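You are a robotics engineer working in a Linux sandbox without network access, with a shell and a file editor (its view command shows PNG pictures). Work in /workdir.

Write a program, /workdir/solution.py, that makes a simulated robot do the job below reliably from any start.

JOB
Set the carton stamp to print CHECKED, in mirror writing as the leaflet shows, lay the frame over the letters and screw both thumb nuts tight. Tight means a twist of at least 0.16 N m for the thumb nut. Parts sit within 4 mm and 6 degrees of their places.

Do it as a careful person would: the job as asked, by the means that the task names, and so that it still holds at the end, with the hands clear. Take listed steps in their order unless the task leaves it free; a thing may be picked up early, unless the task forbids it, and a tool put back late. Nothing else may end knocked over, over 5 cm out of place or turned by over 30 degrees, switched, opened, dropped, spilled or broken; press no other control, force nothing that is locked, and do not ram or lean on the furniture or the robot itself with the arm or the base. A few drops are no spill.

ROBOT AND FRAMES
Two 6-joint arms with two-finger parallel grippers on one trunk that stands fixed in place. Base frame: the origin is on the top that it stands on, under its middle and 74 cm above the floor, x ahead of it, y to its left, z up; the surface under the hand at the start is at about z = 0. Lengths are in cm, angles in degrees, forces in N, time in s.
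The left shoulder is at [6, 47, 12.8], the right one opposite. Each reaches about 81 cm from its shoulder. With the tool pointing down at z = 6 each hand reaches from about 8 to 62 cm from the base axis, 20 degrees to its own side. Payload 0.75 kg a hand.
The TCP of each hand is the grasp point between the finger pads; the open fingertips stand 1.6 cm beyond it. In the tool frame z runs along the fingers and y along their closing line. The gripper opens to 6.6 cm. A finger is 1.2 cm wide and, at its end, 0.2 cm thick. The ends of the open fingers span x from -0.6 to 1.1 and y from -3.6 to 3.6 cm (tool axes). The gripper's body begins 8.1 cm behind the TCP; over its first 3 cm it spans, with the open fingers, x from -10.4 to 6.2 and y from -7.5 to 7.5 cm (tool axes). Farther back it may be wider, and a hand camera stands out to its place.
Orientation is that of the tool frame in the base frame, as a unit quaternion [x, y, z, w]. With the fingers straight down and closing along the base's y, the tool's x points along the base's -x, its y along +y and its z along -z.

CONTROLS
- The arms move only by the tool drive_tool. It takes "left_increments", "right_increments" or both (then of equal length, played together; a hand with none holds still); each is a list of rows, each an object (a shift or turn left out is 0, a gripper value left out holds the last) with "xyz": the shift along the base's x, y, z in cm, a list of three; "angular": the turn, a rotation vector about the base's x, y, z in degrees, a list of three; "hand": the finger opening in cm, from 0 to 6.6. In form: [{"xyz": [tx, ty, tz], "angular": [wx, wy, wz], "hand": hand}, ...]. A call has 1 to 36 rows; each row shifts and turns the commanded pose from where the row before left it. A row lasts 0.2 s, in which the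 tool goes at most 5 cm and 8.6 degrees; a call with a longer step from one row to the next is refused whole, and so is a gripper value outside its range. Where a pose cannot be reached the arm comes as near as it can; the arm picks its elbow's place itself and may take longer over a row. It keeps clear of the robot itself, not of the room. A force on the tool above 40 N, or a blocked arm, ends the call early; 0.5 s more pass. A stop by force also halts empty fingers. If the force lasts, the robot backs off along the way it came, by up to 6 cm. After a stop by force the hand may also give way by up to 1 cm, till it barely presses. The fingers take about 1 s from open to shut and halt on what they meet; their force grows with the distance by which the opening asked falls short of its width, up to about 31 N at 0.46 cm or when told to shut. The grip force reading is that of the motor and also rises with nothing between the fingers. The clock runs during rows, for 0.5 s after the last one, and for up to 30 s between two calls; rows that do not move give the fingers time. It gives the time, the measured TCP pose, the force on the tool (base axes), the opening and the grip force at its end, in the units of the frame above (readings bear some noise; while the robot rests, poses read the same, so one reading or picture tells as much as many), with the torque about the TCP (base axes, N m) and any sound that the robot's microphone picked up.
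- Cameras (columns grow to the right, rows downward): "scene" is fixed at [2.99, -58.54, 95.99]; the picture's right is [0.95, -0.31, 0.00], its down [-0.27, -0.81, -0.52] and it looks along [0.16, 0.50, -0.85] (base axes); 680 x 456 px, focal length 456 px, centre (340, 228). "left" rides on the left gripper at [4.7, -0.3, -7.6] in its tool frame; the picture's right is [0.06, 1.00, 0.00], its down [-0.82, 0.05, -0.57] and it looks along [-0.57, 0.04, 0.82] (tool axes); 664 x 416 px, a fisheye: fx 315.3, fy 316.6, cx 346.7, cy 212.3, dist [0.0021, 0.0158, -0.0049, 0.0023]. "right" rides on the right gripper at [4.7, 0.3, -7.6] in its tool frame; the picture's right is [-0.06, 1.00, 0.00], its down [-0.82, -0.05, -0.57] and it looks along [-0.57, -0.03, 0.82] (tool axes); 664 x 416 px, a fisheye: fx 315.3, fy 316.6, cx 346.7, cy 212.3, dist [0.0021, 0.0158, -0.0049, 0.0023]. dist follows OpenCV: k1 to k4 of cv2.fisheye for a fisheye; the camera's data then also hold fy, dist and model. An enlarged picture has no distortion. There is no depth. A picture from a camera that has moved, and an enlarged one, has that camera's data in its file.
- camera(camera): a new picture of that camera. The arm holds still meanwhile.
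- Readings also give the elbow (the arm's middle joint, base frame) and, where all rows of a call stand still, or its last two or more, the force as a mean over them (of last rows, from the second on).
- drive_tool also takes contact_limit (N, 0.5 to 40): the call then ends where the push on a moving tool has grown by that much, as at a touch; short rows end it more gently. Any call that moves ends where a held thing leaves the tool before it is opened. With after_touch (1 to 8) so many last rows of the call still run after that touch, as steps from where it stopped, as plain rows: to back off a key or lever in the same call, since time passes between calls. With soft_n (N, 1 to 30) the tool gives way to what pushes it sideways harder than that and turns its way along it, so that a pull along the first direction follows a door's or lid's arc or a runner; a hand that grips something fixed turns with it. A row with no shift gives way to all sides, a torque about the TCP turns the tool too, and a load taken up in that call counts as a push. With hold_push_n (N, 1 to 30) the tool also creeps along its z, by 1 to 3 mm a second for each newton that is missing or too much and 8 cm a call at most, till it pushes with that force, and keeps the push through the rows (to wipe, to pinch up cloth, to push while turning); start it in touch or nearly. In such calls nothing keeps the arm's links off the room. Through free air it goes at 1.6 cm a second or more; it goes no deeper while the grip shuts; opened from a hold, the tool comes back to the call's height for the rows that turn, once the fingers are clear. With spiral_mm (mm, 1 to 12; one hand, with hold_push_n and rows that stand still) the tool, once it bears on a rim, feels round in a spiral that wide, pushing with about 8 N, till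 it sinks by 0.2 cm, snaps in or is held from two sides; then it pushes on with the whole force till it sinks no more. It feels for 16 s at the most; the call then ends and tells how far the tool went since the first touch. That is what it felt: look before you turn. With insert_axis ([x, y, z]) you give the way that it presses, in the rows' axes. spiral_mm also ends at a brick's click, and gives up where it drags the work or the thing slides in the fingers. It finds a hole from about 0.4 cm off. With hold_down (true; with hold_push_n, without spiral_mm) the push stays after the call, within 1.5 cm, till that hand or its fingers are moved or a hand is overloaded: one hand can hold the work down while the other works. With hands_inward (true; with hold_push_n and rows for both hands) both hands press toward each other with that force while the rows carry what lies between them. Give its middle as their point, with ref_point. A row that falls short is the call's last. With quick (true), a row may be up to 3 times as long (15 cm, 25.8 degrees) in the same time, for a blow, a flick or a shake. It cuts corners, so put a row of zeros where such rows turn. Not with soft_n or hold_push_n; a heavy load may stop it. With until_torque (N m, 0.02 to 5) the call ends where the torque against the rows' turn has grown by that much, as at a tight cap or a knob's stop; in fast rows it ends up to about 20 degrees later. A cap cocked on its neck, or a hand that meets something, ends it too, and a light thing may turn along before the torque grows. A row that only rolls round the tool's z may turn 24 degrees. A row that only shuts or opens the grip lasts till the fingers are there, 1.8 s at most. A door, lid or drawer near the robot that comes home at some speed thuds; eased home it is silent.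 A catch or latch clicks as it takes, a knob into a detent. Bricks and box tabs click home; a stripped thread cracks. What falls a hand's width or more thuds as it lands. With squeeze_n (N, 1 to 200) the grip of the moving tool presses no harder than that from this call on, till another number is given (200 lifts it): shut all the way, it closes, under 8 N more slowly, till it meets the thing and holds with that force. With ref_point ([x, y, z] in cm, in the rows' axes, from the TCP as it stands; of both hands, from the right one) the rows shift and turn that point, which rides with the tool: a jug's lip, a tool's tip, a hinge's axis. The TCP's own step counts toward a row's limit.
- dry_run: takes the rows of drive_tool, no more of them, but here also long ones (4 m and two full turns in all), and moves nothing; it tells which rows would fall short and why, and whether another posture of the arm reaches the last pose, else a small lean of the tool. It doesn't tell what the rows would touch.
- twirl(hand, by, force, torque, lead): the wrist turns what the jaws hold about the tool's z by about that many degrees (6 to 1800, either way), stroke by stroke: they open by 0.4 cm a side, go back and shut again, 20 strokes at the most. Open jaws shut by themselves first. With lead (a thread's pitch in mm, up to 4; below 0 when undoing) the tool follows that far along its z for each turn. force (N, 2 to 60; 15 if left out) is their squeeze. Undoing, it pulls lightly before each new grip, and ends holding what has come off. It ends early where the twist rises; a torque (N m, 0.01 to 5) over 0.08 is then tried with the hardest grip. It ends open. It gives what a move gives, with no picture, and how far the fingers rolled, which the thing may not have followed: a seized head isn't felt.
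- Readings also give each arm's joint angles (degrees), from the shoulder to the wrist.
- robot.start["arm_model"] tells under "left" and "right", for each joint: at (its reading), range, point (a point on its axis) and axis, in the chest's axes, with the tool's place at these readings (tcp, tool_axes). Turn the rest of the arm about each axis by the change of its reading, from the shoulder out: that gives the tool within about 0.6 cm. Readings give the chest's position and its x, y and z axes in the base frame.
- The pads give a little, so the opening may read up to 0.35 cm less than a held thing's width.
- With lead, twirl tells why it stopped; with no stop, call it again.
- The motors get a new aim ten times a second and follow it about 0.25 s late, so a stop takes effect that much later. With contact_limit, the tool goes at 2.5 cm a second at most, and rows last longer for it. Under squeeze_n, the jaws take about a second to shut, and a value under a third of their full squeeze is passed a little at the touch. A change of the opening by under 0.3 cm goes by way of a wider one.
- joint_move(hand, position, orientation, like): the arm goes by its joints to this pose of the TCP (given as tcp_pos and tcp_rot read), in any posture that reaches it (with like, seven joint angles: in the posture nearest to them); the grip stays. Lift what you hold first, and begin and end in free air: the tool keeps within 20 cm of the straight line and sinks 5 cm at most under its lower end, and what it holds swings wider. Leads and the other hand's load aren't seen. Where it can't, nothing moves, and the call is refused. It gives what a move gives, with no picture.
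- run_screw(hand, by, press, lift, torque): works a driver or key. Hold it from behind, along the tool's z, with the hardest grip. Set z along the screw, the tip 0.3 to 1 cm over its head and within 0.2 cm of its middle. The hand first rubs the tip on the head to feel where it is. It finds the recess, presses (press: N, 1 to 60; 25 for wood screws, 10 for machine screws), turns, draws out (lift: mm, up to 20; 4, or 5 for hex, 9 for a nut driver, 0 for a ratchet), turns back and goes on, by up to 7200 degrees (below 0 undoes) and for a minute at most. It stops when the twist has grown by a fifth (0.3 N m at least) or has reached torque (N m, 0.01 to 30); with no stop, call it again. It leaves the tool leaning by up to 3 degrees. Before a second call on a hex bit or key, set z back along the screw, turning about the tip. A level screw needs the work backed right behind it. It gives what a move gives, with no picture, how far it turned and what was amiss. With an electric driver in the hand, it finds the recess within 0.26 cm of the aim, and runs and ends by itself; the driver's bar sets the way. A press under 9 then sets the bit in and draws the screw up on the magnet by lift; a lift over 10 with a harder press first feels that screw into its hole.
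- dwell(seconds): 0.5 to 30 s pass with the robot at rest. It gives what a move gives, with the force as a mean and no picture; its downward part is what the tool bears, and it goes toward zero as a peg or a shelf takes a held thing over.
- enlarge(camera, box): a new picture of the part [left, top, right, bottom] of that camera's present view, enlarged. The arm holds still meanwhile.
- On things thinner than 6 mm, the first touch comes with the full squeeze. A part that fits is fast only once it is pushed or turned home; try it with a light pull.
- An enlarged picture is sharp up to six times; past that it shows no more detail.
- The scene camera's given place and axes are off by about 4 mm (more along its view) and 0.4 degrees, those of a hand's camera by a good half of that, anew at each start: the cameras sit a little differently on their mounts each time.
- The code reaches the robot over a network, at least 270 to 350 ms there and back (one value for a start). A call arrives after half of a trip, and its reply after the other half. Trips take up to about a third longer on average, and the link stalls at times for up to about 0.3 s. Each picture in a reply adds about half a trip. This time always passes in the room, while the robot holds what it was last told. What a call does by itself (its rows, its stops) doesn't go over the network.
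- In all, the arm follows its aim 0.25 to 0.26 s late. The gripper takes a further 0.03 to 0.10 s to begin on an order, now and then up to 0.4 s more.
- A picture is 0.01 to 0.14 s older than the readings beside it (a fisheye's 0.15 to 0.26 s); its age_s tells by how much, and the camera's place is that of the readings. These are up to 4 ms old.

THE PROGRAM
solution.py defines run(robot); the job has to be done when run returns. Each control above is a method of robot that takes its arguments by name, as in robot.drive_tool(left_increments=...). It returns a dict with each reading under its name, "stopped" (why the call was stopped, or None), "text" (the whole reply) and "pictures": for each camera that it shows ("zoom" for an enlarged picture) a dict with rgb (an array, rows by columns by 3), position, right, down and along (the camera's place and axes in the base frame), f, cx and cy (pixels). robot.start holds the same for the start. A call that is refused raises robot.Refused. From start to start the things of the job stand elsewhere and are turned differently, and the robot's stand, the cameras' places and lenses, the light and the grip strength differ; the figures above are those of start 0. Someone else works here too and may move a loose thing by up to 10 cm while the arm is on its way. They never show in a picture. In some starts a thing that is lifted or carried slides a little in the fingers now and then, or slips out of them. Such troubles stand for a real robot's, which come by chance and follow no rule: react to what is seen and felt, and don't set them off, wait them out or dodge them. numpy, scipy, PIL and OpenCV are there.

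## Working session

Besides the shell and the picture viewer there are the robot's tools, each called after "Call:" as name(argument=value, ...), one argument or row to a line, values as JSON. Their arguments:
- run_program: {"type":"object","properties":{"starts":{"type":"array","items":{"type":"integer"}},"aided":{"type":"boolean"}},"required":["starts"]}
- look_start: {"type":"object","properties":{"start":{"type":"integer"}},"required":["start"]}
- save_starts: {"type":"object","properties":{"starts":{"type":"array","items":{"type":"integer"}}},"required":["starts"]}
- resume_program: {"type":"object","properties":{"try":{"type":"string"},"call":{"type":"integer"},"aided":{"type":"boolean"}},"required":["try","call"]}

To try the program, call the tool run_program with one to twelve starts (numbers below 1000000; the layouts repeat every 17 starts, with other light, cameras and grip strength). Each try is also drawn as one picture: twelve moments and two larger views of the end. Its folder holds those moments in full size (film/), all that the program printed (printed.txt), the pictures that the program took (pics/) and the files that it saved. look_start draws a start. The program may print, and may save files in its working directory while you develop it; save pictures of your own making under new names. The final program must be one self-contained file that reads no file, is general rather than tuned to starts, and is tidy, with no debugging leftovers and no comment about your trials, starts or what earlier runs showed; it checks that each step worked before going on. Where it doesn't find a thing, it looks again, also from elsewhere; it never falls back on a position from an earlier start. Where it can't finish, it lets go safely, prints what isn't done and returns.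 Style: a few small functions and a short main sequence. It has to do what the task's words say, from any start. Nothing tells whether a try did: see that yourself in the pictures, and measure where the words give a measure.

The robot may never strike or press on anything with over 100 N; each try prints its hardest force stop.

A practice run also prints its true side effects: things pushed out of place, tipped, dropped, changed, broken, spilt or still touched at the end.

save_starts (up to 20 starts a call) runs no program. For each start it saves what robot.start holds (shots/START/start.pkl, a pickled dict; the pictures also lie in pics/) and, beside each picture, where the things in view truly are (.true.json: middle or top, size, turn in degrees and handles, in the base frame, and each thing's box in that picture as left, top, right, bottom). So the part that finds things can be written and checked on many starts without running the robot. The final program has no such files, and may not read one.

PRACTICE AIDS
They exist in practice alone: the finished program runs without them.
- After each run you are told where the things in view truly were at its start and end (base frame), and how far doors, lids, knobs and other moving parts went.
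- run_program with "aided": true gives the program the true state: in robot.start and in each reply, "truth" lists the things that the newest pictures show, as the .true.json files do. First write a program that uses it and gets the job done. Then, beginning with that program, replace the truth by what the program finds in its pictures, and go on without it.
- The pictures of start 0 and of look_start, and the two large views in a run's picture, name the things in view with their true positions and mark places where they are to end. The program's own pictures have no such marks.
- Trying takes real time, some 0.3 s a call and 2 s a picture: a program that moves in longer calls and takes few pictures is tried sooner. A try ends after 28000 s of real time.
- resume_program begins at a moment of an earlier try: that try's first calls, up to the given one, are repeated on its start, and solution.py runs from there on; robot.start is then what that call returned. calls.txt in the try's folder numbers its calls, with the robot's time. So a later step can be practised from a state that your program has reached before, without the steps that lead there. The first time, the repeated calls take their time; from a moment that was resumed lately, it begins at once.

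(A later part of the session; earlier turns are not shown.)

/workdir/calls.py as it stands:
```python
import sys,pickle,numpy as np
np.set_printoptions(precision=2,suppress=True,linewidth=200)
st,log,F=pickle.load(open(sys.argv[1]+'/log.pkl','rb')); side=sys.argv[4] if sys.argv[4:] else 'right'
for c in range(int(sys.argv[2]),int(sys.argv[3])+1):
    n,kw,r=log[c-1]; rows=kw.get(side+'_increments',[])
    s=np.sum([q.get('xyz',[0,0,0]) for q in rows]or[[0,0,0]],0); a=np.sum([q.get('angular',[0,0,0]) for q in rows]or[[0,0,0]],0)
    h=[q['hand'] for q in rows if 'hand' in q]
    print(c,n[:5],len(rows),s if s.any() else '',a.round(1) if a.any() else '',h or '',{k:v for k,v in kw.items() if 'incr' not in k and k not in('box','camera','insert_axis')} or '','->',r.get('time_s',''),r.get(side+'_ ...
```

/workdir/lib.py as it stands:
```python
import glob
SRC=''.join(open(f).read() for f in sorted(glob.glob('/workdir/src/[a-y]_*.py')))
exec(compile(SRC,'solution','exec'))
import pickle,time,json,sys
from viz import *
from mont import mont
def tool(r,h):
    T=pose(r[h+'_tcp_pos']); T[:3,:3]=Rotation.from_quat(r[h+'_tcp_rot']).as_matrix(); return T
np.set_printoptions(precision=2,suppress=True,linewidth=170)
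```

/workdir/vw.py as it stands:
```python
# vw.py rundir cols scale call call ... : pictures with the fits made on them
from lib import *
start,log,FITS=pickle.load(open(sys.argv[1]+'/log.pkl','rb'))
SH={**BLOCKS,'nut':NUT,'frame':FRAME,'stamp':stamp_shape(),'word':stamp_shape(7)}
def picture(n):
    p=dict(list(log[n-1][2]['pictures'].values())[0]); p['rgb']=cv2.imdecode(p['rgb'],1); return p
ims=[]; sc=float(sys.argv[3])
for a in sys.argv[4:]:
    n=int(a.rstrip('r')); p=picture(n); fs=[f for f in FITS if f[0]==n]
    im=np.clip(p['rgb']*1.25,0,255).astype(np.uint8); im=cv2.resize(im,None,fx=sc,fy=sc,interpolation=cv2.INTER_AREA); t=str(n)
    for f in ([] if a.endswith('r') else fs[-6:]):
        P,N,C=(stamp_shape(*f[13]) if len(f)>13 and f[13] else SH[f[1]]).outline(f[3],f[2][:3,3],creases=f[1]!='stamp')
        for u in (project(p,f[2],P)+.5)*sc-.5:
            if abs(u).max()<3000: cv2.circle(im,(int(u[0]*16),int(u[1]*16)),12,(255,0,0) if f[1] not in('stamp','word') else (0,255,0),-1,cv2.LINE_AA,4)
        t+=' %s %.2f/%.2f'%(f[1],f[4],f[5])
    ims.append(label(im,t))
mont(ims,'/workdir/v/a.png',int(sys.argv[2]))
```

Call:
run_program(
  starts=[73,74,75,76,77,78,79,80,81,82],
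)

```text
start 73: the program ran to its end; ended at 1468 s after 917 calls; force stops 0; side effects: none; picture: runs/030_start73/film.png
truly, at the start (base frame, cm): letter d block middle [8.8, -6.5, 1.3], turned -143.0 degrees; letter e block middle [51.8, 24.4, 1.3], turned -136.0 degrees; letter k block middle [7.7, 6.3, 1.3], turned 17.0 degrees; letter c block middle [18.9, -10.7, 1.6], turned -100.0 degrees; letter e block middle [41.0, 5.0, 1.3], turned -165.0 degrees; letter h block middle [26.8, 17.5, 1.7], turned 137.0 degrees; letter c block middle [37.5, 35.2, 1.3], turned 95.0 degrees; type frame middle [32.8, -40.1, 1.6], turned -116.0 degrees; thumb nut middle [30.2, -25.6, 0.6], turned -92.0 degrees; thumb nut middle [12.7, -20.4, 0.6], turned -35.0 degrees; carton stamp middle [25.0, -10.0, 5.8], turned -90.0 degrees; letter a block middle [30.3, 10.1, 1.7], turned -91.0 degrees; type tray middle [26.8, 17.8, 0.5], turned -89.0 degrees; stamp leaflet middle [51.9, -22.6, 13.3], turned -91.0 degrees; frame rest middle [32.8, -40.1, 0.7], turned -116.0 degrees
truly, at the end (base frame, cm): letter d block middle [24.9, -4.5, 9.8], turned -90.0 degrees; letter e block middle [24.9, -6.3, 9.8], turned -90.0 degrees; letter k block middle [24.9, -8.1, 9.8], turned -90.0 degrees; letter c block middle [24.9, -9.9, 9.8], turned -90.0 degrees; letter e block middle [25.0, -11.7, 9.8], turned -90.0 degrees; letter h block middle [25.0, -13.5, 9.8], turned 90.0 degrees; letter c block middle [25.0, -15.4, 9.8], turned -90.0 degrees; type frame middle [25.0, -10.1, 9.3], turned -90.0 degrees; thumb nut middle [25.0, -0.1, 10.1], turned 113.0 degrees; thumb nut middle [24.9, -20.0, 10.1], turned 139.0 degrees; frame rest middle [32.8, -40.1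, 0.7], turned -116.0 degrees; type tray middle [26.8, 17.8, 0.5], turned -89.0 degrees; carton stamp middle [25.0, -10.0, 5.8], turned -90.0 degrees; stamp leaflet middle [51.9, -22.6, 13.3], turned -91.0 degrees; letter a block middle [30.3, 10.1, 1.7], turned -91.0 degrees
At the K: the K is not where it was seen.
At the C: the C has slipped out of the fingers.
At the E: the E has slipped out of the fingers.
Done.
calls 917 pics 144 sim 1468 real 1652 cpu 51 troubles 3

start 74: the program ran to its end; ended at 1461 s after 875 calls; force stops 0; side effects: none; picture: runs/030_start74/film.png
truly, at the start (base frame, cm): letter d block middle [17.5, 2.6, 1.3], turned -86.0 degrees; letter e block middle [44.9, -6.1, 1.3], turned -93.0 degrees; letter k block middle [30.6, 28.2, 1.7], turned -77.0 degrees; letter c block middle [49.0, 9.2, 1.3], turned -53.0 degrees; letter e block middle [39.1, -6.2, 1.3], turned -49.0 degrees; letter h block middle [22.2, 22.8, 1.3], turned 118.0 degrees; letter c block middle [41.3, -16.5, 1.3], turned -25.0 degrees; type frame middle [39.4, -46.7, 1.6], turned -127.0 degrees; thumb nut middle [20.7, -18.5, 0.6], turned 72.0 degrees; thumb nut middle [39.4, -23.4, 0.6], turned -89.0 degrees; carton stamp middle [30.0, -15.0, 5.8], turned -90.0 degrees; letter a block middle [35.3, 10.2, 1.7], turned -91.0 degrees; type tray middle [31.8, 18.0, 0.5], turned -89.0 degrees; stamp leaflet middle [61.3, -16.8, 13.3], turned -95.0 degrees; frame rest middle [39.4, -46.7, 0.7], turned -127.0 degrees
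truly, at the end (base frame, cm): letter d block middle [30.0, -9.6, 9.8], turned -90.0 degrees; letter e block middle [30.0, -11.4, 9.8], turned -90.0 degrees; letter k block middle [30.0, -13.1, 9.8], turned -90.0 degrees; letter c block middle [29.9, -20.6, 9.8], turned -90.0 degrees; letter e block middle [29.9, -16.7, 9.8], turned -91.0 degrees; letter h block middle [29.9, -18.6, 9.8], turned -90.0 degrees; letter c block middle [30.0, -14.9, 9.8], turned -90.0 degrees; type frame middle [30.0, -15.0, 9.3], turned 90.0 degrees; thumb nut middle [30.0, -25.0, 10.1], turned 116.0 degrees; thumb nut middle [30.0, -5.1, 10.1], turned 87.0 degrees; frame rest middle [39.4, -46.7, 0.7], turned -127.0 degrees; carton stamp middle [30.0, -15.0, 5.8], turned -90.0 degrees; type tray middle [31.8, 18.2, 0.5], turned -89.0 degrees; letter a block middle [35.3, 10.5, 1.7], turned -91.0 degrees
At the K: the K is not where it was seen.
Done.
calls 875 pics 141 sim 1461 real 1623 cpu 52 troubles 1

start 75: the program ran to its end; ended at 1496 s after 923 calls; force stops 0; side effects: none; picture: runs/030_start75/film.png
truly, at the start (base frame, cm): letter d block middle [8.6, -2.3, 1.3], turned -134.0 degrees; letter e block middle [34.4, -11.9, 1.3], turned 66.0 degrees; letter k block middle [29.1, 32.7, 1.3], turned -107.0 degrees; letter c block middle [7.8, 7.0, 1.3], turned -32.0 degrees; letter e block middle [14.5, 6.6, 1.3], turned -65.0 degrees; letter h block middle [33.4, -2.6, 1.3], turned 147.0 degrees; letter c block middle [42.5, 5.8, 1.3], turned 136.0 degrees; type frame middle [27.6, -42.9, 1.6], turned -88.0 degrees; thumb nut middle [15.0, -11.2, 0.6], turned -118.0 degrees; thumb nut middle [18.2, -41.1, 0.6], turned -63.0 degrees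; carton stamp middle [25.0, -15.0, 5.8], turned -90.0 degrees; type tray middle [28.0, 14.5, 0.5], turned -90.0 degrees; letter a block middle [31.3, 6.7, 1.7], turned -92.0 degrees; stamp leaflet middle [56.3, -21.1, 13.3], turned -92.0 degrees
truly, at the end (base frame, cm): letter d block middle [25.0, -9.5, 9.8], turned -90.0 degrees; letter e block middle [25.0, -16.6, 9.8], turned -90.0 degrees; letter k block middle [25.0, -13.1, 9.8], turned -90.0 degrees; letter c block middle [25.0, -14.9, 9.8], turned -90.0 degrees; letter e block middle [25.0, -11.3, 9.8], turned -90.0 degrees; letter h block middle [25.0, -18.5, 9.8], turned -90.0 degrees; letter c block middle [25.0, -20.6, 9.8], turned -90.0 degrees; type frame middle [25.0, -15.1, 9.3], turned -90.0 degrees; thumb nut middle [25.0, -25.0, 10.1], turned 135.0 degrees; thumb nut middle [25.0, -5.1, 10.1], turned 39.0 degrees; frame rest middle [27.7, -42.9, 0.7], turned -88.0 degrees; carton stamp middle [25.0, -15.0, 5.8], turned -90.0 degrees; type tray middle [28.0, 14.5, 0.5], turned -90.0 degrees; stamp leaflet middle [56.3, -21.1, 13.3], turned -92.0 degrees
At the D: the D is not where it was seen.
At the K: the K is out of reach.
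At the K: the K is not where it was seen.
Done.
calls 923 pics 153 sim 1496 real 1721 cpu 66 troubles 3

start 76: the program ran to its end; ended at 1516 s after 922 calls; force stops 0; side effects: none; picture: runs/030_start76/film.png
truly, at the start (base frame, cm): letter d block middle [40.1, 6.8, 1.3], turned -37.0 degrees; letter e block middle [15.0, 33.9, 1.3], turned 166.0 degrees; letter k block middle [8.6, 11.8, 1.3], turned 100.0 degrees; letter c block middle [45.8, 26.6, 1.3], turned -123.0 degrees; letter e block middle [18.3, -3.7, 0.8], turned 16.0 degrees; letter h block middle [38.0, -1.2, 1.3], turned -111.0 degrees; letter c block middle [8.4, 26.2, 1.3], turned 53.0 degrees; type frame middle [26.8, -37.6, 1.6], turned -55.0 degrees; thumb nut middle [16.3, -11.8, 0.6], turned -173.0 degrees; thumb nut middle [32.8, -10.2, 0.6], turned -14.0 degrees; carton stamp middle [25.0, -10.0, 5.8], turned -90.0 degrees; letter a block middle [31.3, 11.7, 1.7], turned -92.0 degrees; type tray middle [28.0, 19.5, 0.5], turned -90.0 degrees; stamp leaflet middle [57.9, -11.0, 13.3], turned -100.0 degrees; frame rest middle [26.8, -37.6, 0.7], turned -55.0 degrees
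truly, at the end (base frame, cm): letter d block middle [25.0, -4.5, 9.8], turned -90.0 degrees; letter e block middle [25.0, -6.3, 9.8], turned -90.0 degrees; letter k block middle [25.0, -8.1, 9.8], turned -90.0 degrees; letter c block middle [25.0, -9.9, 9.8], turned -90.0 degrees; letter e block middle [25.0, -11.6, 9.8], turned -90.0 degrees; letter h block middle [25.0, -13.5, 9.8], turned -90.0 degrees; letter c block middle [25.0, -15.4, 9.8], turned -90.0 degrees; type frame middle [24.9, -10.1, 9.3], turned -90.0 degrees; thumb nut middle [25.0, -19.9, 10.1], turned -1.0 degrees; thumb nut middle [25.0, -0.1, 10.1], turned 131.0 degrees; frame rest middle [26.8, -37.6, 0.7], turned -55.0 degrees; type tray middle [28.0, 19.5, 0.5], turned -90.0 degrees; carton stamp middle [25.0, -10.0, 5.8], turned -90.0 degrees; letter a block middle [31.3, 11.7, 1.7], turned -92.0 degrees
At the E: the E is not where it was seen.
Done.
calls 922 pics 141 sim 1515 real 1716 cpu 72 troubles 1

start 77: the program ran to its end; ended at 1478 s after 961 calls; force stops 0; side effects: none; picture: runs/030_start77/film.png
truly, at the start (base frame, cm): letter d block middle [47.5, 14.4, 1.3], turned -114.0 degrees; letter e block middle [17.3, -16.4, 1.3], turned -91.0 degrees; letter k block middle [31.7, 15.4, 1.7], turned 84.0 degrees; letter c block middle [44.5, -2.1, 1.3], turned 162.0 degrees; letter e block middle [20.0, 6.2, 1.3], turned 17.0 degrees; letter h block middle [32.9, 35.4, 1.3], turned -149.0 degrees; letter c block middle [9.9, 30.6, 1.3], turned -148.0 degrees; type frame middle [42.2, -31.4, 1.6], turned -103.0 degrees; thumb nut middle [22.8, -37.8, 0.6], turned 6.0 degrees; thumb nut middle [21.4, -27.9, 0.6], turned -44.0 degrees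; carton stamp middle [30.0, -10.0, 5.8], turned -90.0 degrees; letter a block middle [36.0, 10.9, 1.7], turned -92.0 degrees; type tray middle [32.6, 18.7, 0.5], turned -90.0 degrees; frame rest middle [42.2, -31.4, 0.7], turned -103.0 degrees; stamp leaflet middle [62.4, -16.5, 13.3], turned -83.0 degrees
truly, at the end (base frame, cm): letter d block middle [30.0, -4.6, 9.8], turned -90.0 degrees; letter e block middle [30.0, -6.4, 9.8], turned -90.0 degrees; letter k block middle [30.0, -8.2, 9.8], turned -90.0 degrees; letter c block middle [30.0, -10.0, 9.8], turned -90.0 degrees; letter e block middle [30.0, -11.7, 9.8], turned -90.0 degrees; letter h block middle [30.0, -13.6, 9.8], turned -90.0 degrees; letter c block middle [30.0, -15.5, 9.8], turned -90.0 degrees; type frame middle [29.9, -10.1, 9.3], turned -90.0 degrees; thumb nut middle [30.0, -20.0, 10.1], turned -122.0 degrees; thumb nut middle [30.0, -0.1, 10.1], turned -108.0 degrees; frame rest middle [42.2, -31.4, 0.7], turned -103.0 degrees; type tray middle [32.6, 18.7, 0.5], turned -90.0 degrees; carton stamp middle [30.0, -10.0, 5.8], turned -90.0 degrees; letter a block middle [36.0, 10.9, 1.7], turned -92.0 degrees
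At the D: the D is not where it was seen.
Done.
calls 961 pics 147 sim 1478 real 1648 cpu 53 troubles 1

start 78: the program ran to its end; ended at 1569 s after 955 calls; force stops 0; side effects: none; picture: runs/030_start78/film.png
truly, at the start (base frame, cm): letter d block middle [15.1, 21.1, 1.3], turned 79.0 degrees; letter e block middle [38.5, -10.6, 1.3], turned -116.0 degrees; letter k block middle [30.9, 36.6, 1.3], turned 144.0 degrees; letter c block middle [47.4, 21.3, 1.3], turned 5.0 degrees; letter e block middle [20.8, 16.5, 1.3], turned -19.0 degrees; letter h block middle [40.0, 3.5, 1.3], turned 29.0 degrees; letter c block middle [17.9, -5.3, 1.3], turned 48.0 degrees; type frame middle [26.6, -39.8, 1.6], turned -94.0 degrees; thumb nut middle [15.0, -11.7, 0.6], turned 25.0 degrees; thumb nut middle [22.2, -20.6, 0.6], turned 88.0 degrees; type tray middle [33.0, 19.5, 0.5], turned -90.0 degrees; frame rest middle [26.6, -39.8, 0.7], turned -94.0 degrees; letter a block middle [36.3, 11.7, 1.7], turned -92.0 degrees; carton stamp middle [30.0, -10.0, 5.8], turned -90.0 degrees
truly, at the end (base frame, cm): letter d block middle [30.0, -4.6, 9.8], turned -90.0 degrees; letter e block middle [30.0, -6.4, 9.8], turned -90.0 degrees; letter k block middle [30.0, -8.1, 9.8], turned -90.0 degrees; letter c block middle [29.9, -15.4, 9.8], turned -90.0 degrees; letter e block middle [30.0, -11.7, 9.8], turned -90.0 degrees; letter h block middle [30.0, -13.5, 9.8], turned -90.0 degrees; letter c block middle [30.0, -10.0, 9.8], turned -90.0 degrees; type frame middle [30.0, -10.0, 9.3], turned 90.0 degrees; thumb nut middle [30.0, -20.0, 10.1], turned 159.0 degrees; thumb nut middle [30.0, -0.1, 10.1], turned 76.0 degrees; frame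 rest middle [26.6, -39.8, 0.7], turned -94.0 degrees; type tray middle [33.0, 19.5, 0.5], turned -90.0 degrees; carton stamp middle [30.0, -10.0, 5.8], turned -90.0 degrees; letter a block middle [36.3, 11.7, 1.7], turned -92.0 degrees
At the K: the K is not where it was seen.
Done.
calls 955 pics 149 sim 1569 real 1720 cpu 56 troubles 1

start 79: the program ran to its end; ended at 1391 s after 882 calls; force stops 0; side effects: none; picture: runs/030_start79/film.png
truly, at the start (base frame, cm): letter d block middle [45.4, 27.6, 1.3], turned -98.0 degrees; letter e block middle [37.6, 2.5, 1.3], turned -79.0 degrees; letter k block middle [41.8, 46.8, 1.3], turned 117.0 degrees; letter c block middle [45.1, 19.4, 1.3], turned -41.0 degrees; letter e block middle [31.8, 45.4, 1.3], turned 108.0 degrees; letter h block middle [41.6, 13.0, 1.3], turned 18.0 degrees; letter c block middle [14.9, 9.0, 1.3], turned 70.0 degrees; type frame middle [37.4, -31.8, 1.6], turned -60.0 degrees; thumb nut middle [17.4, -38.1, 0.6], turned 98.0 degrees; thumb nut middle [45.2, -16.2, 0.6], turned 176.0 degrees; type tray middle [33.0, 29.5, 0.5], turned -90.0 degrees; letter a block middle [36.3, 21.7, 1.7], turned -92.0 degrees; frame rest middle [37.4, -31.8, 0.7], turned -60.0 degrees; carton stamp middle [30.0, 0.0, 5.8], turned -90.0 degrees
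truly, at the end (base frame, cm): letter d block middle [30.0, 5.5, 9.8], turned -90.0 degrees; letter e block middle [29.9, -1.6, 9.8], turned -90.0 degrees; letter k block middle [29.9, 2.0, 9.8], turned -90.0 degrees; letter c block middle [29.9, -5.4, 9.8], turned -90.0 degrees; letter e block middle [29.9, 3.7, 9.8], turned -90.0 degrees; letter h block middle [30.0, -3.4, 9.8], turned 90.0 degrees; letter c block middle [29.9, 0.2, 9.8], turned -90.0 degrees; type frame middle [30.0, 0.0, 9.3], turned -90.0 degrees; thumb nut middle [30.0, 10.0, 10.1], turned -49.0 degrees; thumb nut middle [30.0, -9.9, 10.1], turned -20.0 degrees; frame rest middle [37.4, -31.8, 0.7], turned -60.0 degrees; type tray middle [33.0, 29.5, 0.5], turned -90.0 degrees; letter a block middle [36.3, 21.7, 1.7], turned -92.0 degrees
Done.
calls 882 pics 132 sim 1391 real 1565 cpu 48 troubles 0

start 80: the program ran to its end; ended at 1609 s after 1038 calls; force stops 0; side effects: none; picture: runs/030_start80/film.png
truly, at the start (base frame, cm): letter d block middle [44.4, -8.2, 1.3], turned -176.0 degrees; letter e block middle [21.0, 36.4, 1.3], turned 69.0 degrees; letter k block middle [53.1, 16.2, 1.3], turned -107.0 degrees; letter e block middle [13.7, 25.4, 1.3], turned -34.0 degrees; letter h block middle [9.0, 12.3, 1.3], turned -125.0 degrees; letter c block middle [48.9, -2.4, 1.3], turned 128.0 degrees; type frame middle [39.3, -35.3, 1.6], turned -96.0 degrees; thumb nut middle [30.8, -30.0, 0.6], turned 36.0 degrees; thumb nut middle [50.3, -38.2, 0.6], turned -5.0 degrees; carton stamp middle [30.0, -10.0, 5.8], turned -90.0 degrees; letter a block middle [36.3, 11.7, 1.7], turned -92.0 degrees; type tray middle [33.0, 19.5, 0.5], turned -90.0 degrees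; frame rest middle [39.3, -35.3, 0.7], turned -96.0 degrees; stamp leaflet middle [63.8, -8.7, 13.3], turned -93.0 degrees
truly, at the end (base frame, cm): letter d block middle [30.0, -4.5, 9.8], turned -90.0 degrees; letter e block middle [30.0, -11.6, 9.8], turned -90.0 degrees; letter k block middle [30.0, -8.1, 9.8], turned -90.0 degrees; letter c block middle [29.9, -15.4, 9.8], turned -90.0 degrees; letter e block middle [30.0, -6.3, 9.8], turned -90.0 degrees; letter h block middle [30.0, -13.5, 9.8], turned -90.0 degrees; letter c block middle [30.0, -9.9, 9.8], turned -90.0 degrees; type frame middle [30.0, -10.1, 9.3], turned -90.0 degrees; thumb nut middle [30.0, -0.1, 10.1], turned 72.0 degrees; thumb nut middle [30.0, -19.9, 10.1], turned -145.0 degrees; frame rest middle [39.3, -35.3, 0.7], turned -96.0 degrees; type tray middle [33.1, 19.4, 0.5], turned -90.0 degrees; carton stamp middle [30.0, -10.0, 5.8], turned -90.0 degrees; letter a block middle [36.4, 11.6, 1.7], turned -92.0 degrees
At the K: the K is not where it was seen.
At the nut: the nut does not sit in its place.
Done.
calls 1038 pics 162 sim 1608 real 1920 cpu 66 troubles 2

start 81: the program ran to its end; ended at 1376 s after 874 calls; force stops 0; side effects: none; picture: runs/030_start81/film.png
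truly, at the start (base frame, cm): letter d block middle [35.5, 18.2, 1.3], turned -54.0 degrees; letter e block middle [26.7, 35.4, 1.3], turned 68.0 degrees; letter k block middle [5.0, 20.1, 1.3], turned 131.0 degrees; letter c block middle [0.8, 28.5, 1.3], turned -48.0 degrees; letter e block middle [30.2, 3.0, 1.3], turned -13.0 degrees; letter h block middle [7.2, 5.9, 1.3], turned -69.0 degrees; letter c block middle [0.8, 13.1, 1.3], turned -106.0 degrees; type frame middle [30.8, -30.5, 1.6], turned -83.0 degrees; thumb nut middle [20.3, -37.9, 0.6], turned 49.0 degrees; thumb nut middle [28.9, -6.5, 0.6], turned -75.0 degrees; carton stamp middle [20.0, -10.0, 5.8], turned -90.0 degrees; letter a block middle [26.3, 11.7, 1.7], turned -92.0 degrees; type tray middle [23.0, 19.5, 0.5], turned -90.0 degrees; stamp leaflet middle [53.6, -8.1, 13.3], turned -82.0 degrees; frame rest middle [30.8, -30.5, 0.7], turned -83.0 degrees
truly, at the end (base frame, cm): letter d block middle [20.0, -4.5, 9.8], turned -90.0 degrees; letter e block middle [20.0, -6.3, 9.8], turned -90.0 degrees; letter k block middle [19.9, -8.0, 9.8], turned -90.0 degrees; letter c block middle [20.0, -15.5, 9.8], turned -90.0 degrees; letter e block middle [20.0, -11.7, 9.8], turned -90.0 degrees; letter h block middle [20.0, -13.5, 9.8], turned 90.0 degrees; letter c block middle [19.9, -9.9, 9.8], turned -90.0 degrees; type frame middle [20.0, -10.1, 9.3], turned -90.0 degrees; thumb nut middle [20.0, -19.9, 10.1], turned 127.0 degrees; thumb nut middle [20.0, -0.1, 10.1], turned 125.0 degrees; frame rest middle [30.8, -30.5, 0.7], turned -83.0 degrees; type tray middle [23.0, 19.5, 0.5], turned -90.0 degrees; carton stamp middle [20.0, -10.0, 5.8], turned -90.0 degrees; letter a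 block middle [26.3, 11.7, 1.7], turned -92.0 degrees
At the C: the C is not where it was seen.
Done.
calls 874 pics 136 sim 1376 real 1582 cpu 50 troubles 1

start 82: the program ran to its end; ended at 1539 s after 1016 calls; force stops 0; side effects: none; picture: runs/030_start82/film.png
truly, at the start (base frame, cm): letter d block middle [55.4, 23.0, 1.3], turned -150.0 degrees; letter e block middle [19.1, -0.4, 1.3], turned -82.0 degrees; letter k block middle [39.4, -7.0, 1.3], turned 33.0 degrees; letter c block middle [51.7, 10.2, 1.3], turned -49.0 degrees; letter e block middle [15.4, 35.1, 1.3], turned 147.0 degrees; letter h block middle [33.2, 24.4, 1.7], turned -79.0 degrees; letter c block middle [36.6, 6.8, 1.3], turned -118.0 degrees; type frame middle [35.2, -37.6, 1.6], turned -63.0 degrees; thumb nut middle [11.9, -19.2, 0.6], turned 113.0 degrees; thumb nut middle [19.6, -40.0, 0.6], turned -147.0 degrees; carton stamp middle [30.0, -10.0, 5.8], turned -90.0 degrees; letter a block middle [35.6, 16.4, 1.7], turned -94.0 degrees; type tray middle [32.6, 24.3, 0.5], turned -92.0 degrees; stamp leaflet middle [58.0, -22.9, 13.3], turned -85.0 degrees; frame rest middle [35.2, -37.6, 0.7], turned -63.0 degrees
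truly, at the end (base frame, cm): letter d block middle [29.9, -4.7, 9.8], turned -90.0 degrees; letter e block middle [30.0, -6.5, 9.8], turned -90.0 degrees; letter k block middle [29.9, -8.2, 9.8], turned -90.0 degrees; letter c block middle [30.0, -10.1, 9.8], turned -90.0 degrees; letter e block middle [29.9, -11.8, 9.8], turned -90.0 degrees; letter h block middle [29.9, -13.6, 9.8], turned 90.0 degrees; letter c block middle [29.9, -15.5, 9.8], turned -90.0 degrees; type frame middle [29.9, -10.0, 9.3], turned 90.0 degrees; thumb nut middle [30.0, -20.0, 10.1], turned -69.0 degrees; thumb nut middle [30.0, -0.1, 10.1], turned 31.0 degrees; frame rest middle [35.2, -37.6, 0.7], turned -63.0 degrees; type tray middle [32.6, 24.3, 0.5], turned -92.0 degrees; carton stamp middle [30.0, -10.0, 5.8], turned -90.0 degrees; letter a block middle [35.6, 16.4, 1.7], turned -94.0 degrees; stamp leaflet middle [58.0, -22.9, 13.3], turned -85.0 degrees
At the H: the H is not where it was seen.
Done.
calls 1016 pics 157 sim 1539 real 1753 cpu 54 troubles 1
```

```bash
cd /workdir; n=$(grep -n "does not sit" runs/030_start80/trace.txt | head -1 | cut -d: -f1); sed -n "$((n-14)),$((n+22))p" runs/030_start80/trace.txt | cut -c1-240; echo; n=$(grep -n "out of reach" runs/030_start75/trace.txt | head -1 | cut -d: -f1); sed -n "$((n-6)),$((n+16))p" runs/030_start75/trace.txt | cut -c1-220; echo; for f in runs/030_*/trace.txt; do echo -n "$f "; grep -B2 "< screw_nut" $f | grep -o "twist [-0-9.]*" | tr '\n' ' '; echo; done; grep -h SOUND runs/030_*/trace.txt | cut -c13-150 | sort | uniq -c | sort -rn | head
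```

```text
 768 1134.4   measure_held  right  = None #768 sh0.94 grip [  0.02   0.     1.32  -3.05 -16.66  20.41]
 768 1134.4   measure   stamp (29.99 -10.17 9.10 y-89.8 t0.0) [0.02 0.02 0.02 0.10 0.10 0.10] 1.00 = (29.99 -10.17 9.10 y-89.8 t0.0) #768 sh0.73 e [ 0.04  0.17  0.04 -0.25 -2.02  4.34]
 768 1134.4   observe  right = (-9.96 0.03 3.46 y79.8 t0.6) [-9.96  0.03  3.46  0.58  0.22 79.84]
 772 1139.4   sink right (29.56 -0.30 12.86 y10.8 t163.2) 0.25 = None n4 miss [-0.05  0.01  0.19 -0.1  -0.04  0.04] F [0.3, -0.4, 0.8]
 773 1139.4   measure_held  right  = None #773 sh0.93 grip [  0.02  -0.     1.3   -3.06 -16.38  20.44]
 773 1139.4   measure   stamp (29.99 -10.17 9.10 y-89.8 t0.0) [0.02 0.02 0.02 0.10 0.10 0.10] 1.00 = (29.99 -10.17 9.10 y-89.8 t0.0) #773 sh0.72 e [ 0.03  0.17  0.06 -0.25 -2.    4.43]
 773 1139.4   observe  right = (-9.95 0.04 2.35 y80.0 t0.3) [-9.95  0.04  2.35  0.26 -0.09 79.95]
 780 1147.2   sink right (29.57 -0.30 11.04 y10.8 t163.4) 0.25 = None n7 miss [-0.01 -0.04 -1.07 -0.19 -0.02  0.11] F [0.6, 0.9, 9.2]
 781 1147.2   measure_held  right  = None #781 sh0.94 grip [  0.04  -0.     1.27  -2.97 -16.04  20.44]
 781 1147.2   measure   stamp (29.99 -10.17 9.10 y-89.8 t0.0) [0.02 0.02 0.02 0.10 0.10 0.10] 1.00 = (30.00 -10.17 9.10 y-89.8 t0.0) #781 sh0.69 e [ 0.01  0.17  0.07 -0.25 -2.03  4.46]
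 781 1147.2   observe  right = (-9.99 0.00 1.81 y79.9 t0.5) [-9.99  0.    1.81  0.52 -0.01 79.91]
 786 1154.4   move right (29.96 -0.18 13.06 y30.2 t180.0) 0.30 = None n2 miss [-0.06 -0.06 -0.31 -0.5  -0.29  0.04] F [-1.2, -2.3, -0.5]
 787 1154.4   measure   stamp (29.99 -10.17 9.10 y-89.8 t0.0) [0.02 0.02 0.02 0.10 0.10 0.10] 1.00 = (29.99 -10.17 9.10 y-89.8 t0.0) #787 sh0.71 e [ 0.03  0.2   0.06 -0.17 -2.07  4.43]
 787 1154.4   recognise  [30.07 -0.32  9.93] nut 9.32 <function Scene.identify.<locals>.<lambda> at 0x7f1c167ce660> = nofit #787
 787 1154.4 ! check the nut does not sit in its place
 787 1154.4 ! screw_nut the nut does not sit in its place
 787 1154.4 > recover  (-9.95 0.00 1.00 y0.0 t0.0)
 794 1169.6   read_letter  [ 26.68 -17.93  11.8 ] = K(27.91 -18.76 10.39 y12.2 t1.1) sh0.00 bl0.26 seen1.00 #792
 794 1169.6   recognise  [ 40.63 -28.38   0.8 ] nut 0 <bound method Scene.plausible of <<run_path>.Job object at 0x7f1c197a5fd0>> = nut(40.18 -28.33 1.21 y-3.4 t55.0) sh0.47 bl0.00 seen1.00 #792
 794 1169.6 < recover  = None 
 794 1169.6 > screw_nut  nut (-9.95 0.00 1.00 y0.0 t0.0)
 794 1169.6 > find  nut (-9.95 0.00 1.00 y0.0 t0.0)
 821 1219.1   read_letter  [ 29.78 -23.52   2.7 ] = C(29.75 -23.72 1.35 y151.8 t0.4) sh0.78 bl0.78 seen1.00 #807
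 821 1219.1   read_letter  [33.89 -6.45  2.7 ] = C(33.04 -6.13 1.35 y-116.2 t0.7) sh0.68 bl0.48 seen1.00 #821
 821 1219.1   read_letter  [28.82  4.06  2.7 ] = C(29.07 4.58 1.34 y-149.1 t0.5) sh0.00 bl0.43 seen1.00 #821
 821 1219.1   read_letter  [44.4  -1.27  2.7 ] = A(43.73 -1.34 1.36 y-107.8 t0.2) sh0.00 bl0.13 seen0.75 #821
 821 1219.1   recognise  [36.61 29.59  0.8 ] nut 0 <bound method Scene.plausible of <<run_path>.Job object at 0x7f1c197a5fd0>> = nut(36.57 29.48 0.65 y59.3 t1.0) sh0.83 bl0.00 seen1.00 #821
 821 1219.1   recognise  [36.17 29.88  0.8 ] nut 0 <bound method Scene.plausible of <<run_path>.Job object at 0x7f1c197a5fd0>> = nut(36.71 30.09 0.35 y179.8 t0.3) sh0.75 bl0.00 seen1.00 #821
 821 1219.1   survey  [[8 6 60] [28 4 90] [40 14 120] [44 36 0] [27 38 0] [9 26 150]] = True A(36.62 11.35 1.74 y-92.2 t0.7) nut(36.57 29.48 0.65 y59.3 t1.0) stamp(29.99 -10.17 9.10 y-89.8 t0.0) leaflet(61.10 -8.60 13.25 y-92.0 t63.0)
 821 1219.1 < find  = nut(36.57 29.48 0.65 y59.3 t1.0) 
 821 1219.1 > approach  nut(36.57 29.48 0.65 y59.3 t1.0) (-9.95 0.00 1.00 y0.0 t0.0)
 822 1219.1   reaches left (36.60 29.57 1.95 y-120.7 t179.0) = True 
 825 1234.2   move left (36.48 29.59 8.95 y-120.7 t179.0) 0.80 = None n1 miss [-0.28  0.16 -0.45  0.11  0.35 -0.27] F [0.1, 0.2, 1.4]
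 826 1234.2   measure   nut (36.58 29.65 1.16 y59.3 t0.0) [3 3 3 0.30 0.30 30] = (36.57 29.63 1.18 y56.6 t0.0) #826 sh0.95 e [ 0.2  -0.35  0.08 -0.62  1.08  1.46]
 826 1234.2   inspect  left nut(36.57 29.48 0.65 y59.3 t1.0) = None #826
 827 1234.2   reaches left (36.62 29.71 2.48 y-123.4 t180.0) = True 
 827 1234.2 < approach  = Pick(0.31 left hand(0.10 0.00 1.30 y180.0 t180.0) True) 

 191  278.4   measure   K (28.42 34.01 1.43 y-102.9 t0.0) [3 3 3 0.30 0.30 30] = (28.56 33.98 1.21 y-103.2 t0.0) #191 sh0.56 e [ 0.28 -0.4  -0.06 -1.27 -4.16  1.05]
 191  278.4   inspect  left K(28.49 31.83 1.24 y-107.4 t0.3) = None #191
 192  278.4   reaches left (28.83 33.91 2.46 y166.8 t180.0) = True 
 196  288.4   move left (28.83 33.91 9.46 y166.8 t180.0) 0.80 = None n1 miss [ 0.12 -0.12 -0.5   0.6   0.76 -0.09] F [0.9, -0.2, 0.5]
 197  288.4   measure   K (29.39 32.33 1.48 y-104.3 t0.0) [3 3 3 0.30 0.30 30] = (29.34 32.52 1.41 y-104.1 t0.1) #197 sh0.95 e [ 0.4  -0.37 -0.05  1.21 -4.12  0.95]
 197  288.4   inspect  left K(28.56 33.98 1.21 y-103.2 t0.0) = None #197
 197  288.4 ! approach the K is out of reach
 197  288.4 ! set_letter the K is out of reach
 197  288.4 > recover  (-2.01 0.00 0.75 y0.0 t0.0)
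 205  301.1   read_letter  [29.13 31.65  2.7 ] = K(29.24 31.91 1.19 y-105.5 t1.2) sh0.94 bl0.87 seen1.00 #205
 205  301.1   read_letter  [34.44 20.49  2.7 ] = A(34.01 20.19 1.35 y-16.4 t0.1) sh0.00 bl0.12 seen1.00 #205
 205  301.1   read_letter  [34.62 12.25  2.7 ] = A(34.15 12.24 1.39 y-16.2 t0.2) sh0.00 bl0.20 seen1.00 #205
 205  301.1 < recover  = None 
 205  301.1 > set_letter  K (-2.01 0.00 0.75 y0.0 t0.0)
 205  301.1 > find  K (-2.01 0.00 0.75 y0.0 t0.0)
 205  301.1 < find  = K(29.24 31.91 1.19 y-105.5 t1.2) 
 205  301.1 > approach  K(29.24 31.91 1.19 y-105.5 t1.2) (-2.01 0.00 0.75 y0.0 t0.0)
 206  301.1   reaches left (29.33 31.12 2.20 y-104.2 t129.2) = True 
 209  311.2   move left (29.63 25.70 6.62 y-104.2 t129.2) 0.80 = None n1 miss [-0.03  0.23 -0.42  0.09  0.48 -0.21] F [0.2, 0.1, 0.9]
 210  311.2   read_letter  [29.24 31.91  2.54] = E(28.77 33.25 1.56 y0.1 t0.2) sh0.00 bl0.26 seen1.00 #210
 210  311.2   recognise  [29.24 31.91  1.19] K -0.20 <function Scene.identify.<locals>.<lambda> at 0x7f9c7af4ba60> = K(28.64 31.53 2.08 y-103.4 t113.1) sh0.40 bl0.00 seen1.00 #210
 211  311.2 ! inspect the K is not where it was seen
 211  311.2 ! approach the K is not where it was seen

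runs/030_start73/trace.txt twist 0.19 twist 0.26 twist 0.24 twist 0.31 
runs/030_start74/trace.txt twist 0.23 twist 0.31 twist 0.23 twist 0.24 
runs/030_start75/trace.txt twist 0.24 twist 0.29 twist 0.21 twist 0.32 
runs/030_start76/trace.txt twist 0.23 twist 0.35 twist 0.26 twist 0.29 
runs/030_start77/trace.txt twist 0.25 twist 0.34 twist 0.22 twist 0.27 
runs/030_start78/trace.txt twist 0.20 twist 0.26 twist 0.23 twist 0.28 
runs/030_start79/trace.txt twist 0.19 twist 0.29 twist 0.25 twist 0.35 
runs/030_start80/trace.txt twist 0.23 twist 0.31 twist 0.26 twist 0.30 
runs/030_start81/trace.txt twist 0.26 twist 0.31 twist 0.23 twist 0.31 
runs/030_start82/trace.txt twist 0.22 twist 0.29 twist 0.23 twist 0.33 
      2 SOUND ['heard: thud']
```

View /workdir/runs/030_start80/film.png

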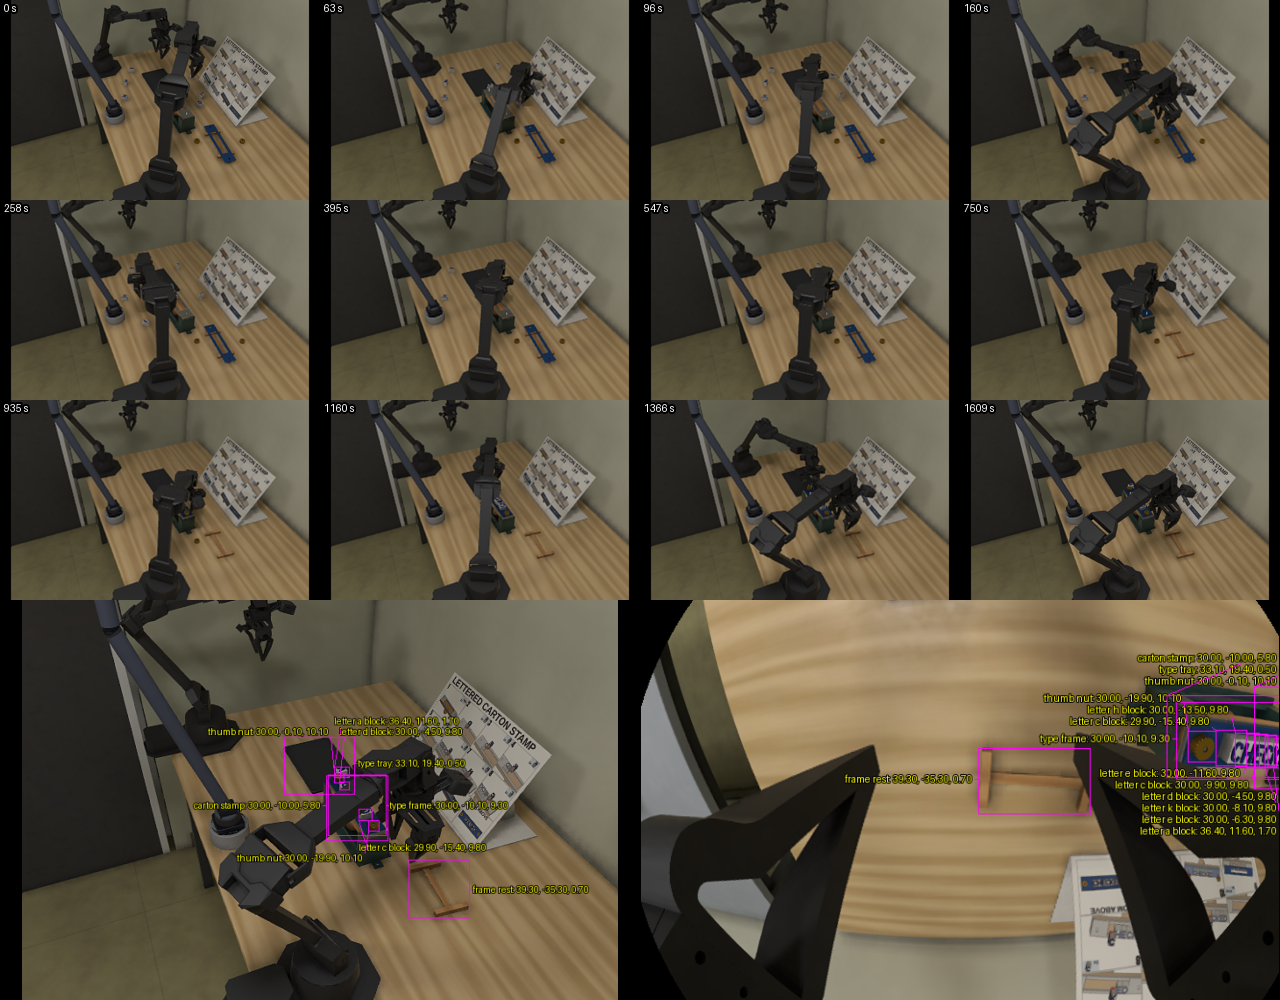

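```bash
cd /workdir; python3 vw.py runs/030_start80 3 0.8 768 773 781 787 826 >/dev/null 2>&1; python3 calls.py runs/030_start80 774 787 right | cut -c1-230; grep -n "measure_held\|inspect\|close" runs/030_start80/trace.txt | awk '$2>745 && $2<770' | cut -c1-200
```

```text
774 drive 1 [-0.02  0.01 -0.25] [-0.1  0.1 -0. ]   -> 1141.0 [29.56, -0.47, 12.37] [0.1, 0.5, 1.4] 2.33  
775 drive 1 [-0.01  0.01 -0.25] [-0.1  0.1 -0. ]   -> 1142.1 [29.57, -0.42, 12.33] [0.1, -0.7, -0.1] 2.33  
776 drive 1 [-0.02 -0.03 -0.25] [-0.1  0.2 -0. ]   -> 1143.2 [29.58, -0.44, 12.09] [0.3, 1.8, 0.4] 2.33  
777 drive 1 [-0.03 -0.02 -0.25] [0.  0.2 0.1]   -> 1144.2 [29.55, -0.44, 12.05] [-0.1, -0.6, 7.2] 2.33  
778 drive 1 [-0.01 -0.02  0.  ] [-0.1 -0.   0.1]   -> 1145.2 [29.55, -0.43, 12.04] [0.3, -0.7, 8.8] 2.33  
779 drive 1 [-0.01 -0.02  0.  ] [-0.1 -0.   0.1]   -> 1146.2 [29.55, -0.43, 12.05] [0.5, -1.0, 9.5] 2.33  
780 drive 1 [-0.01 -0.02  0.  ] [-0.1 -0.   0. ]   -> 1147.2 [29.55, -0.43, 12.05] [0.6, 0.9, 9.2] 2.33  
781 enlar 0     ->      [32.14 -0.6  20.51]
782 drive 1   [3.8]  -> 1149.2 [29.47, -0.52, 11.77] [-1.5, -1.2, -0.2] 3.85  
783 drive 2 [0. 0. 2.]    -> 1150.7 [29.41, -0.74, 12.8] [-1.7, -2.4, -1.3] 3.85  
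784 drive 1   [3.8]  -> 1151.8 [29.42, -0.71, 12.89] [-0.7, -1.6, -1.3] 3.85  
785 drive 4 [0.53 0.34 0.1 ] [-2.7 15.8 19.3]   -> 1153.4 [29.96, -0.32, 13.44] [-3.1, -4.2, -1.1] 3.85  
786 drive 1 [-0.01 -0.05 -0.45] [-0.7 -0.4  0.7]   -> 1154.4 [30.01, -0.31, 13.31] [-1.2, -2.3, -0.5] 3.85  
787 enlar 0     ->      [34.59  1.34 20.71]
612: 753 1111.8   close right = None w 2.33
613: 755 1113.2   measure_held  right  = None #755 sh0.92 grip [ -0.05   0.01   1.39  -2.97 -16.78  20.29]
615: 760 1126.5   measure_held  right  = None #760 sh0.94 grip [ -0.01   0.     1.36  -3.12 -16.91  20.37]
619: 768 1134.4   measure_held  right  = None #768 sh0.94 grip [  0.02   0.     1.32  -3.05 -16.66  20.41]
```

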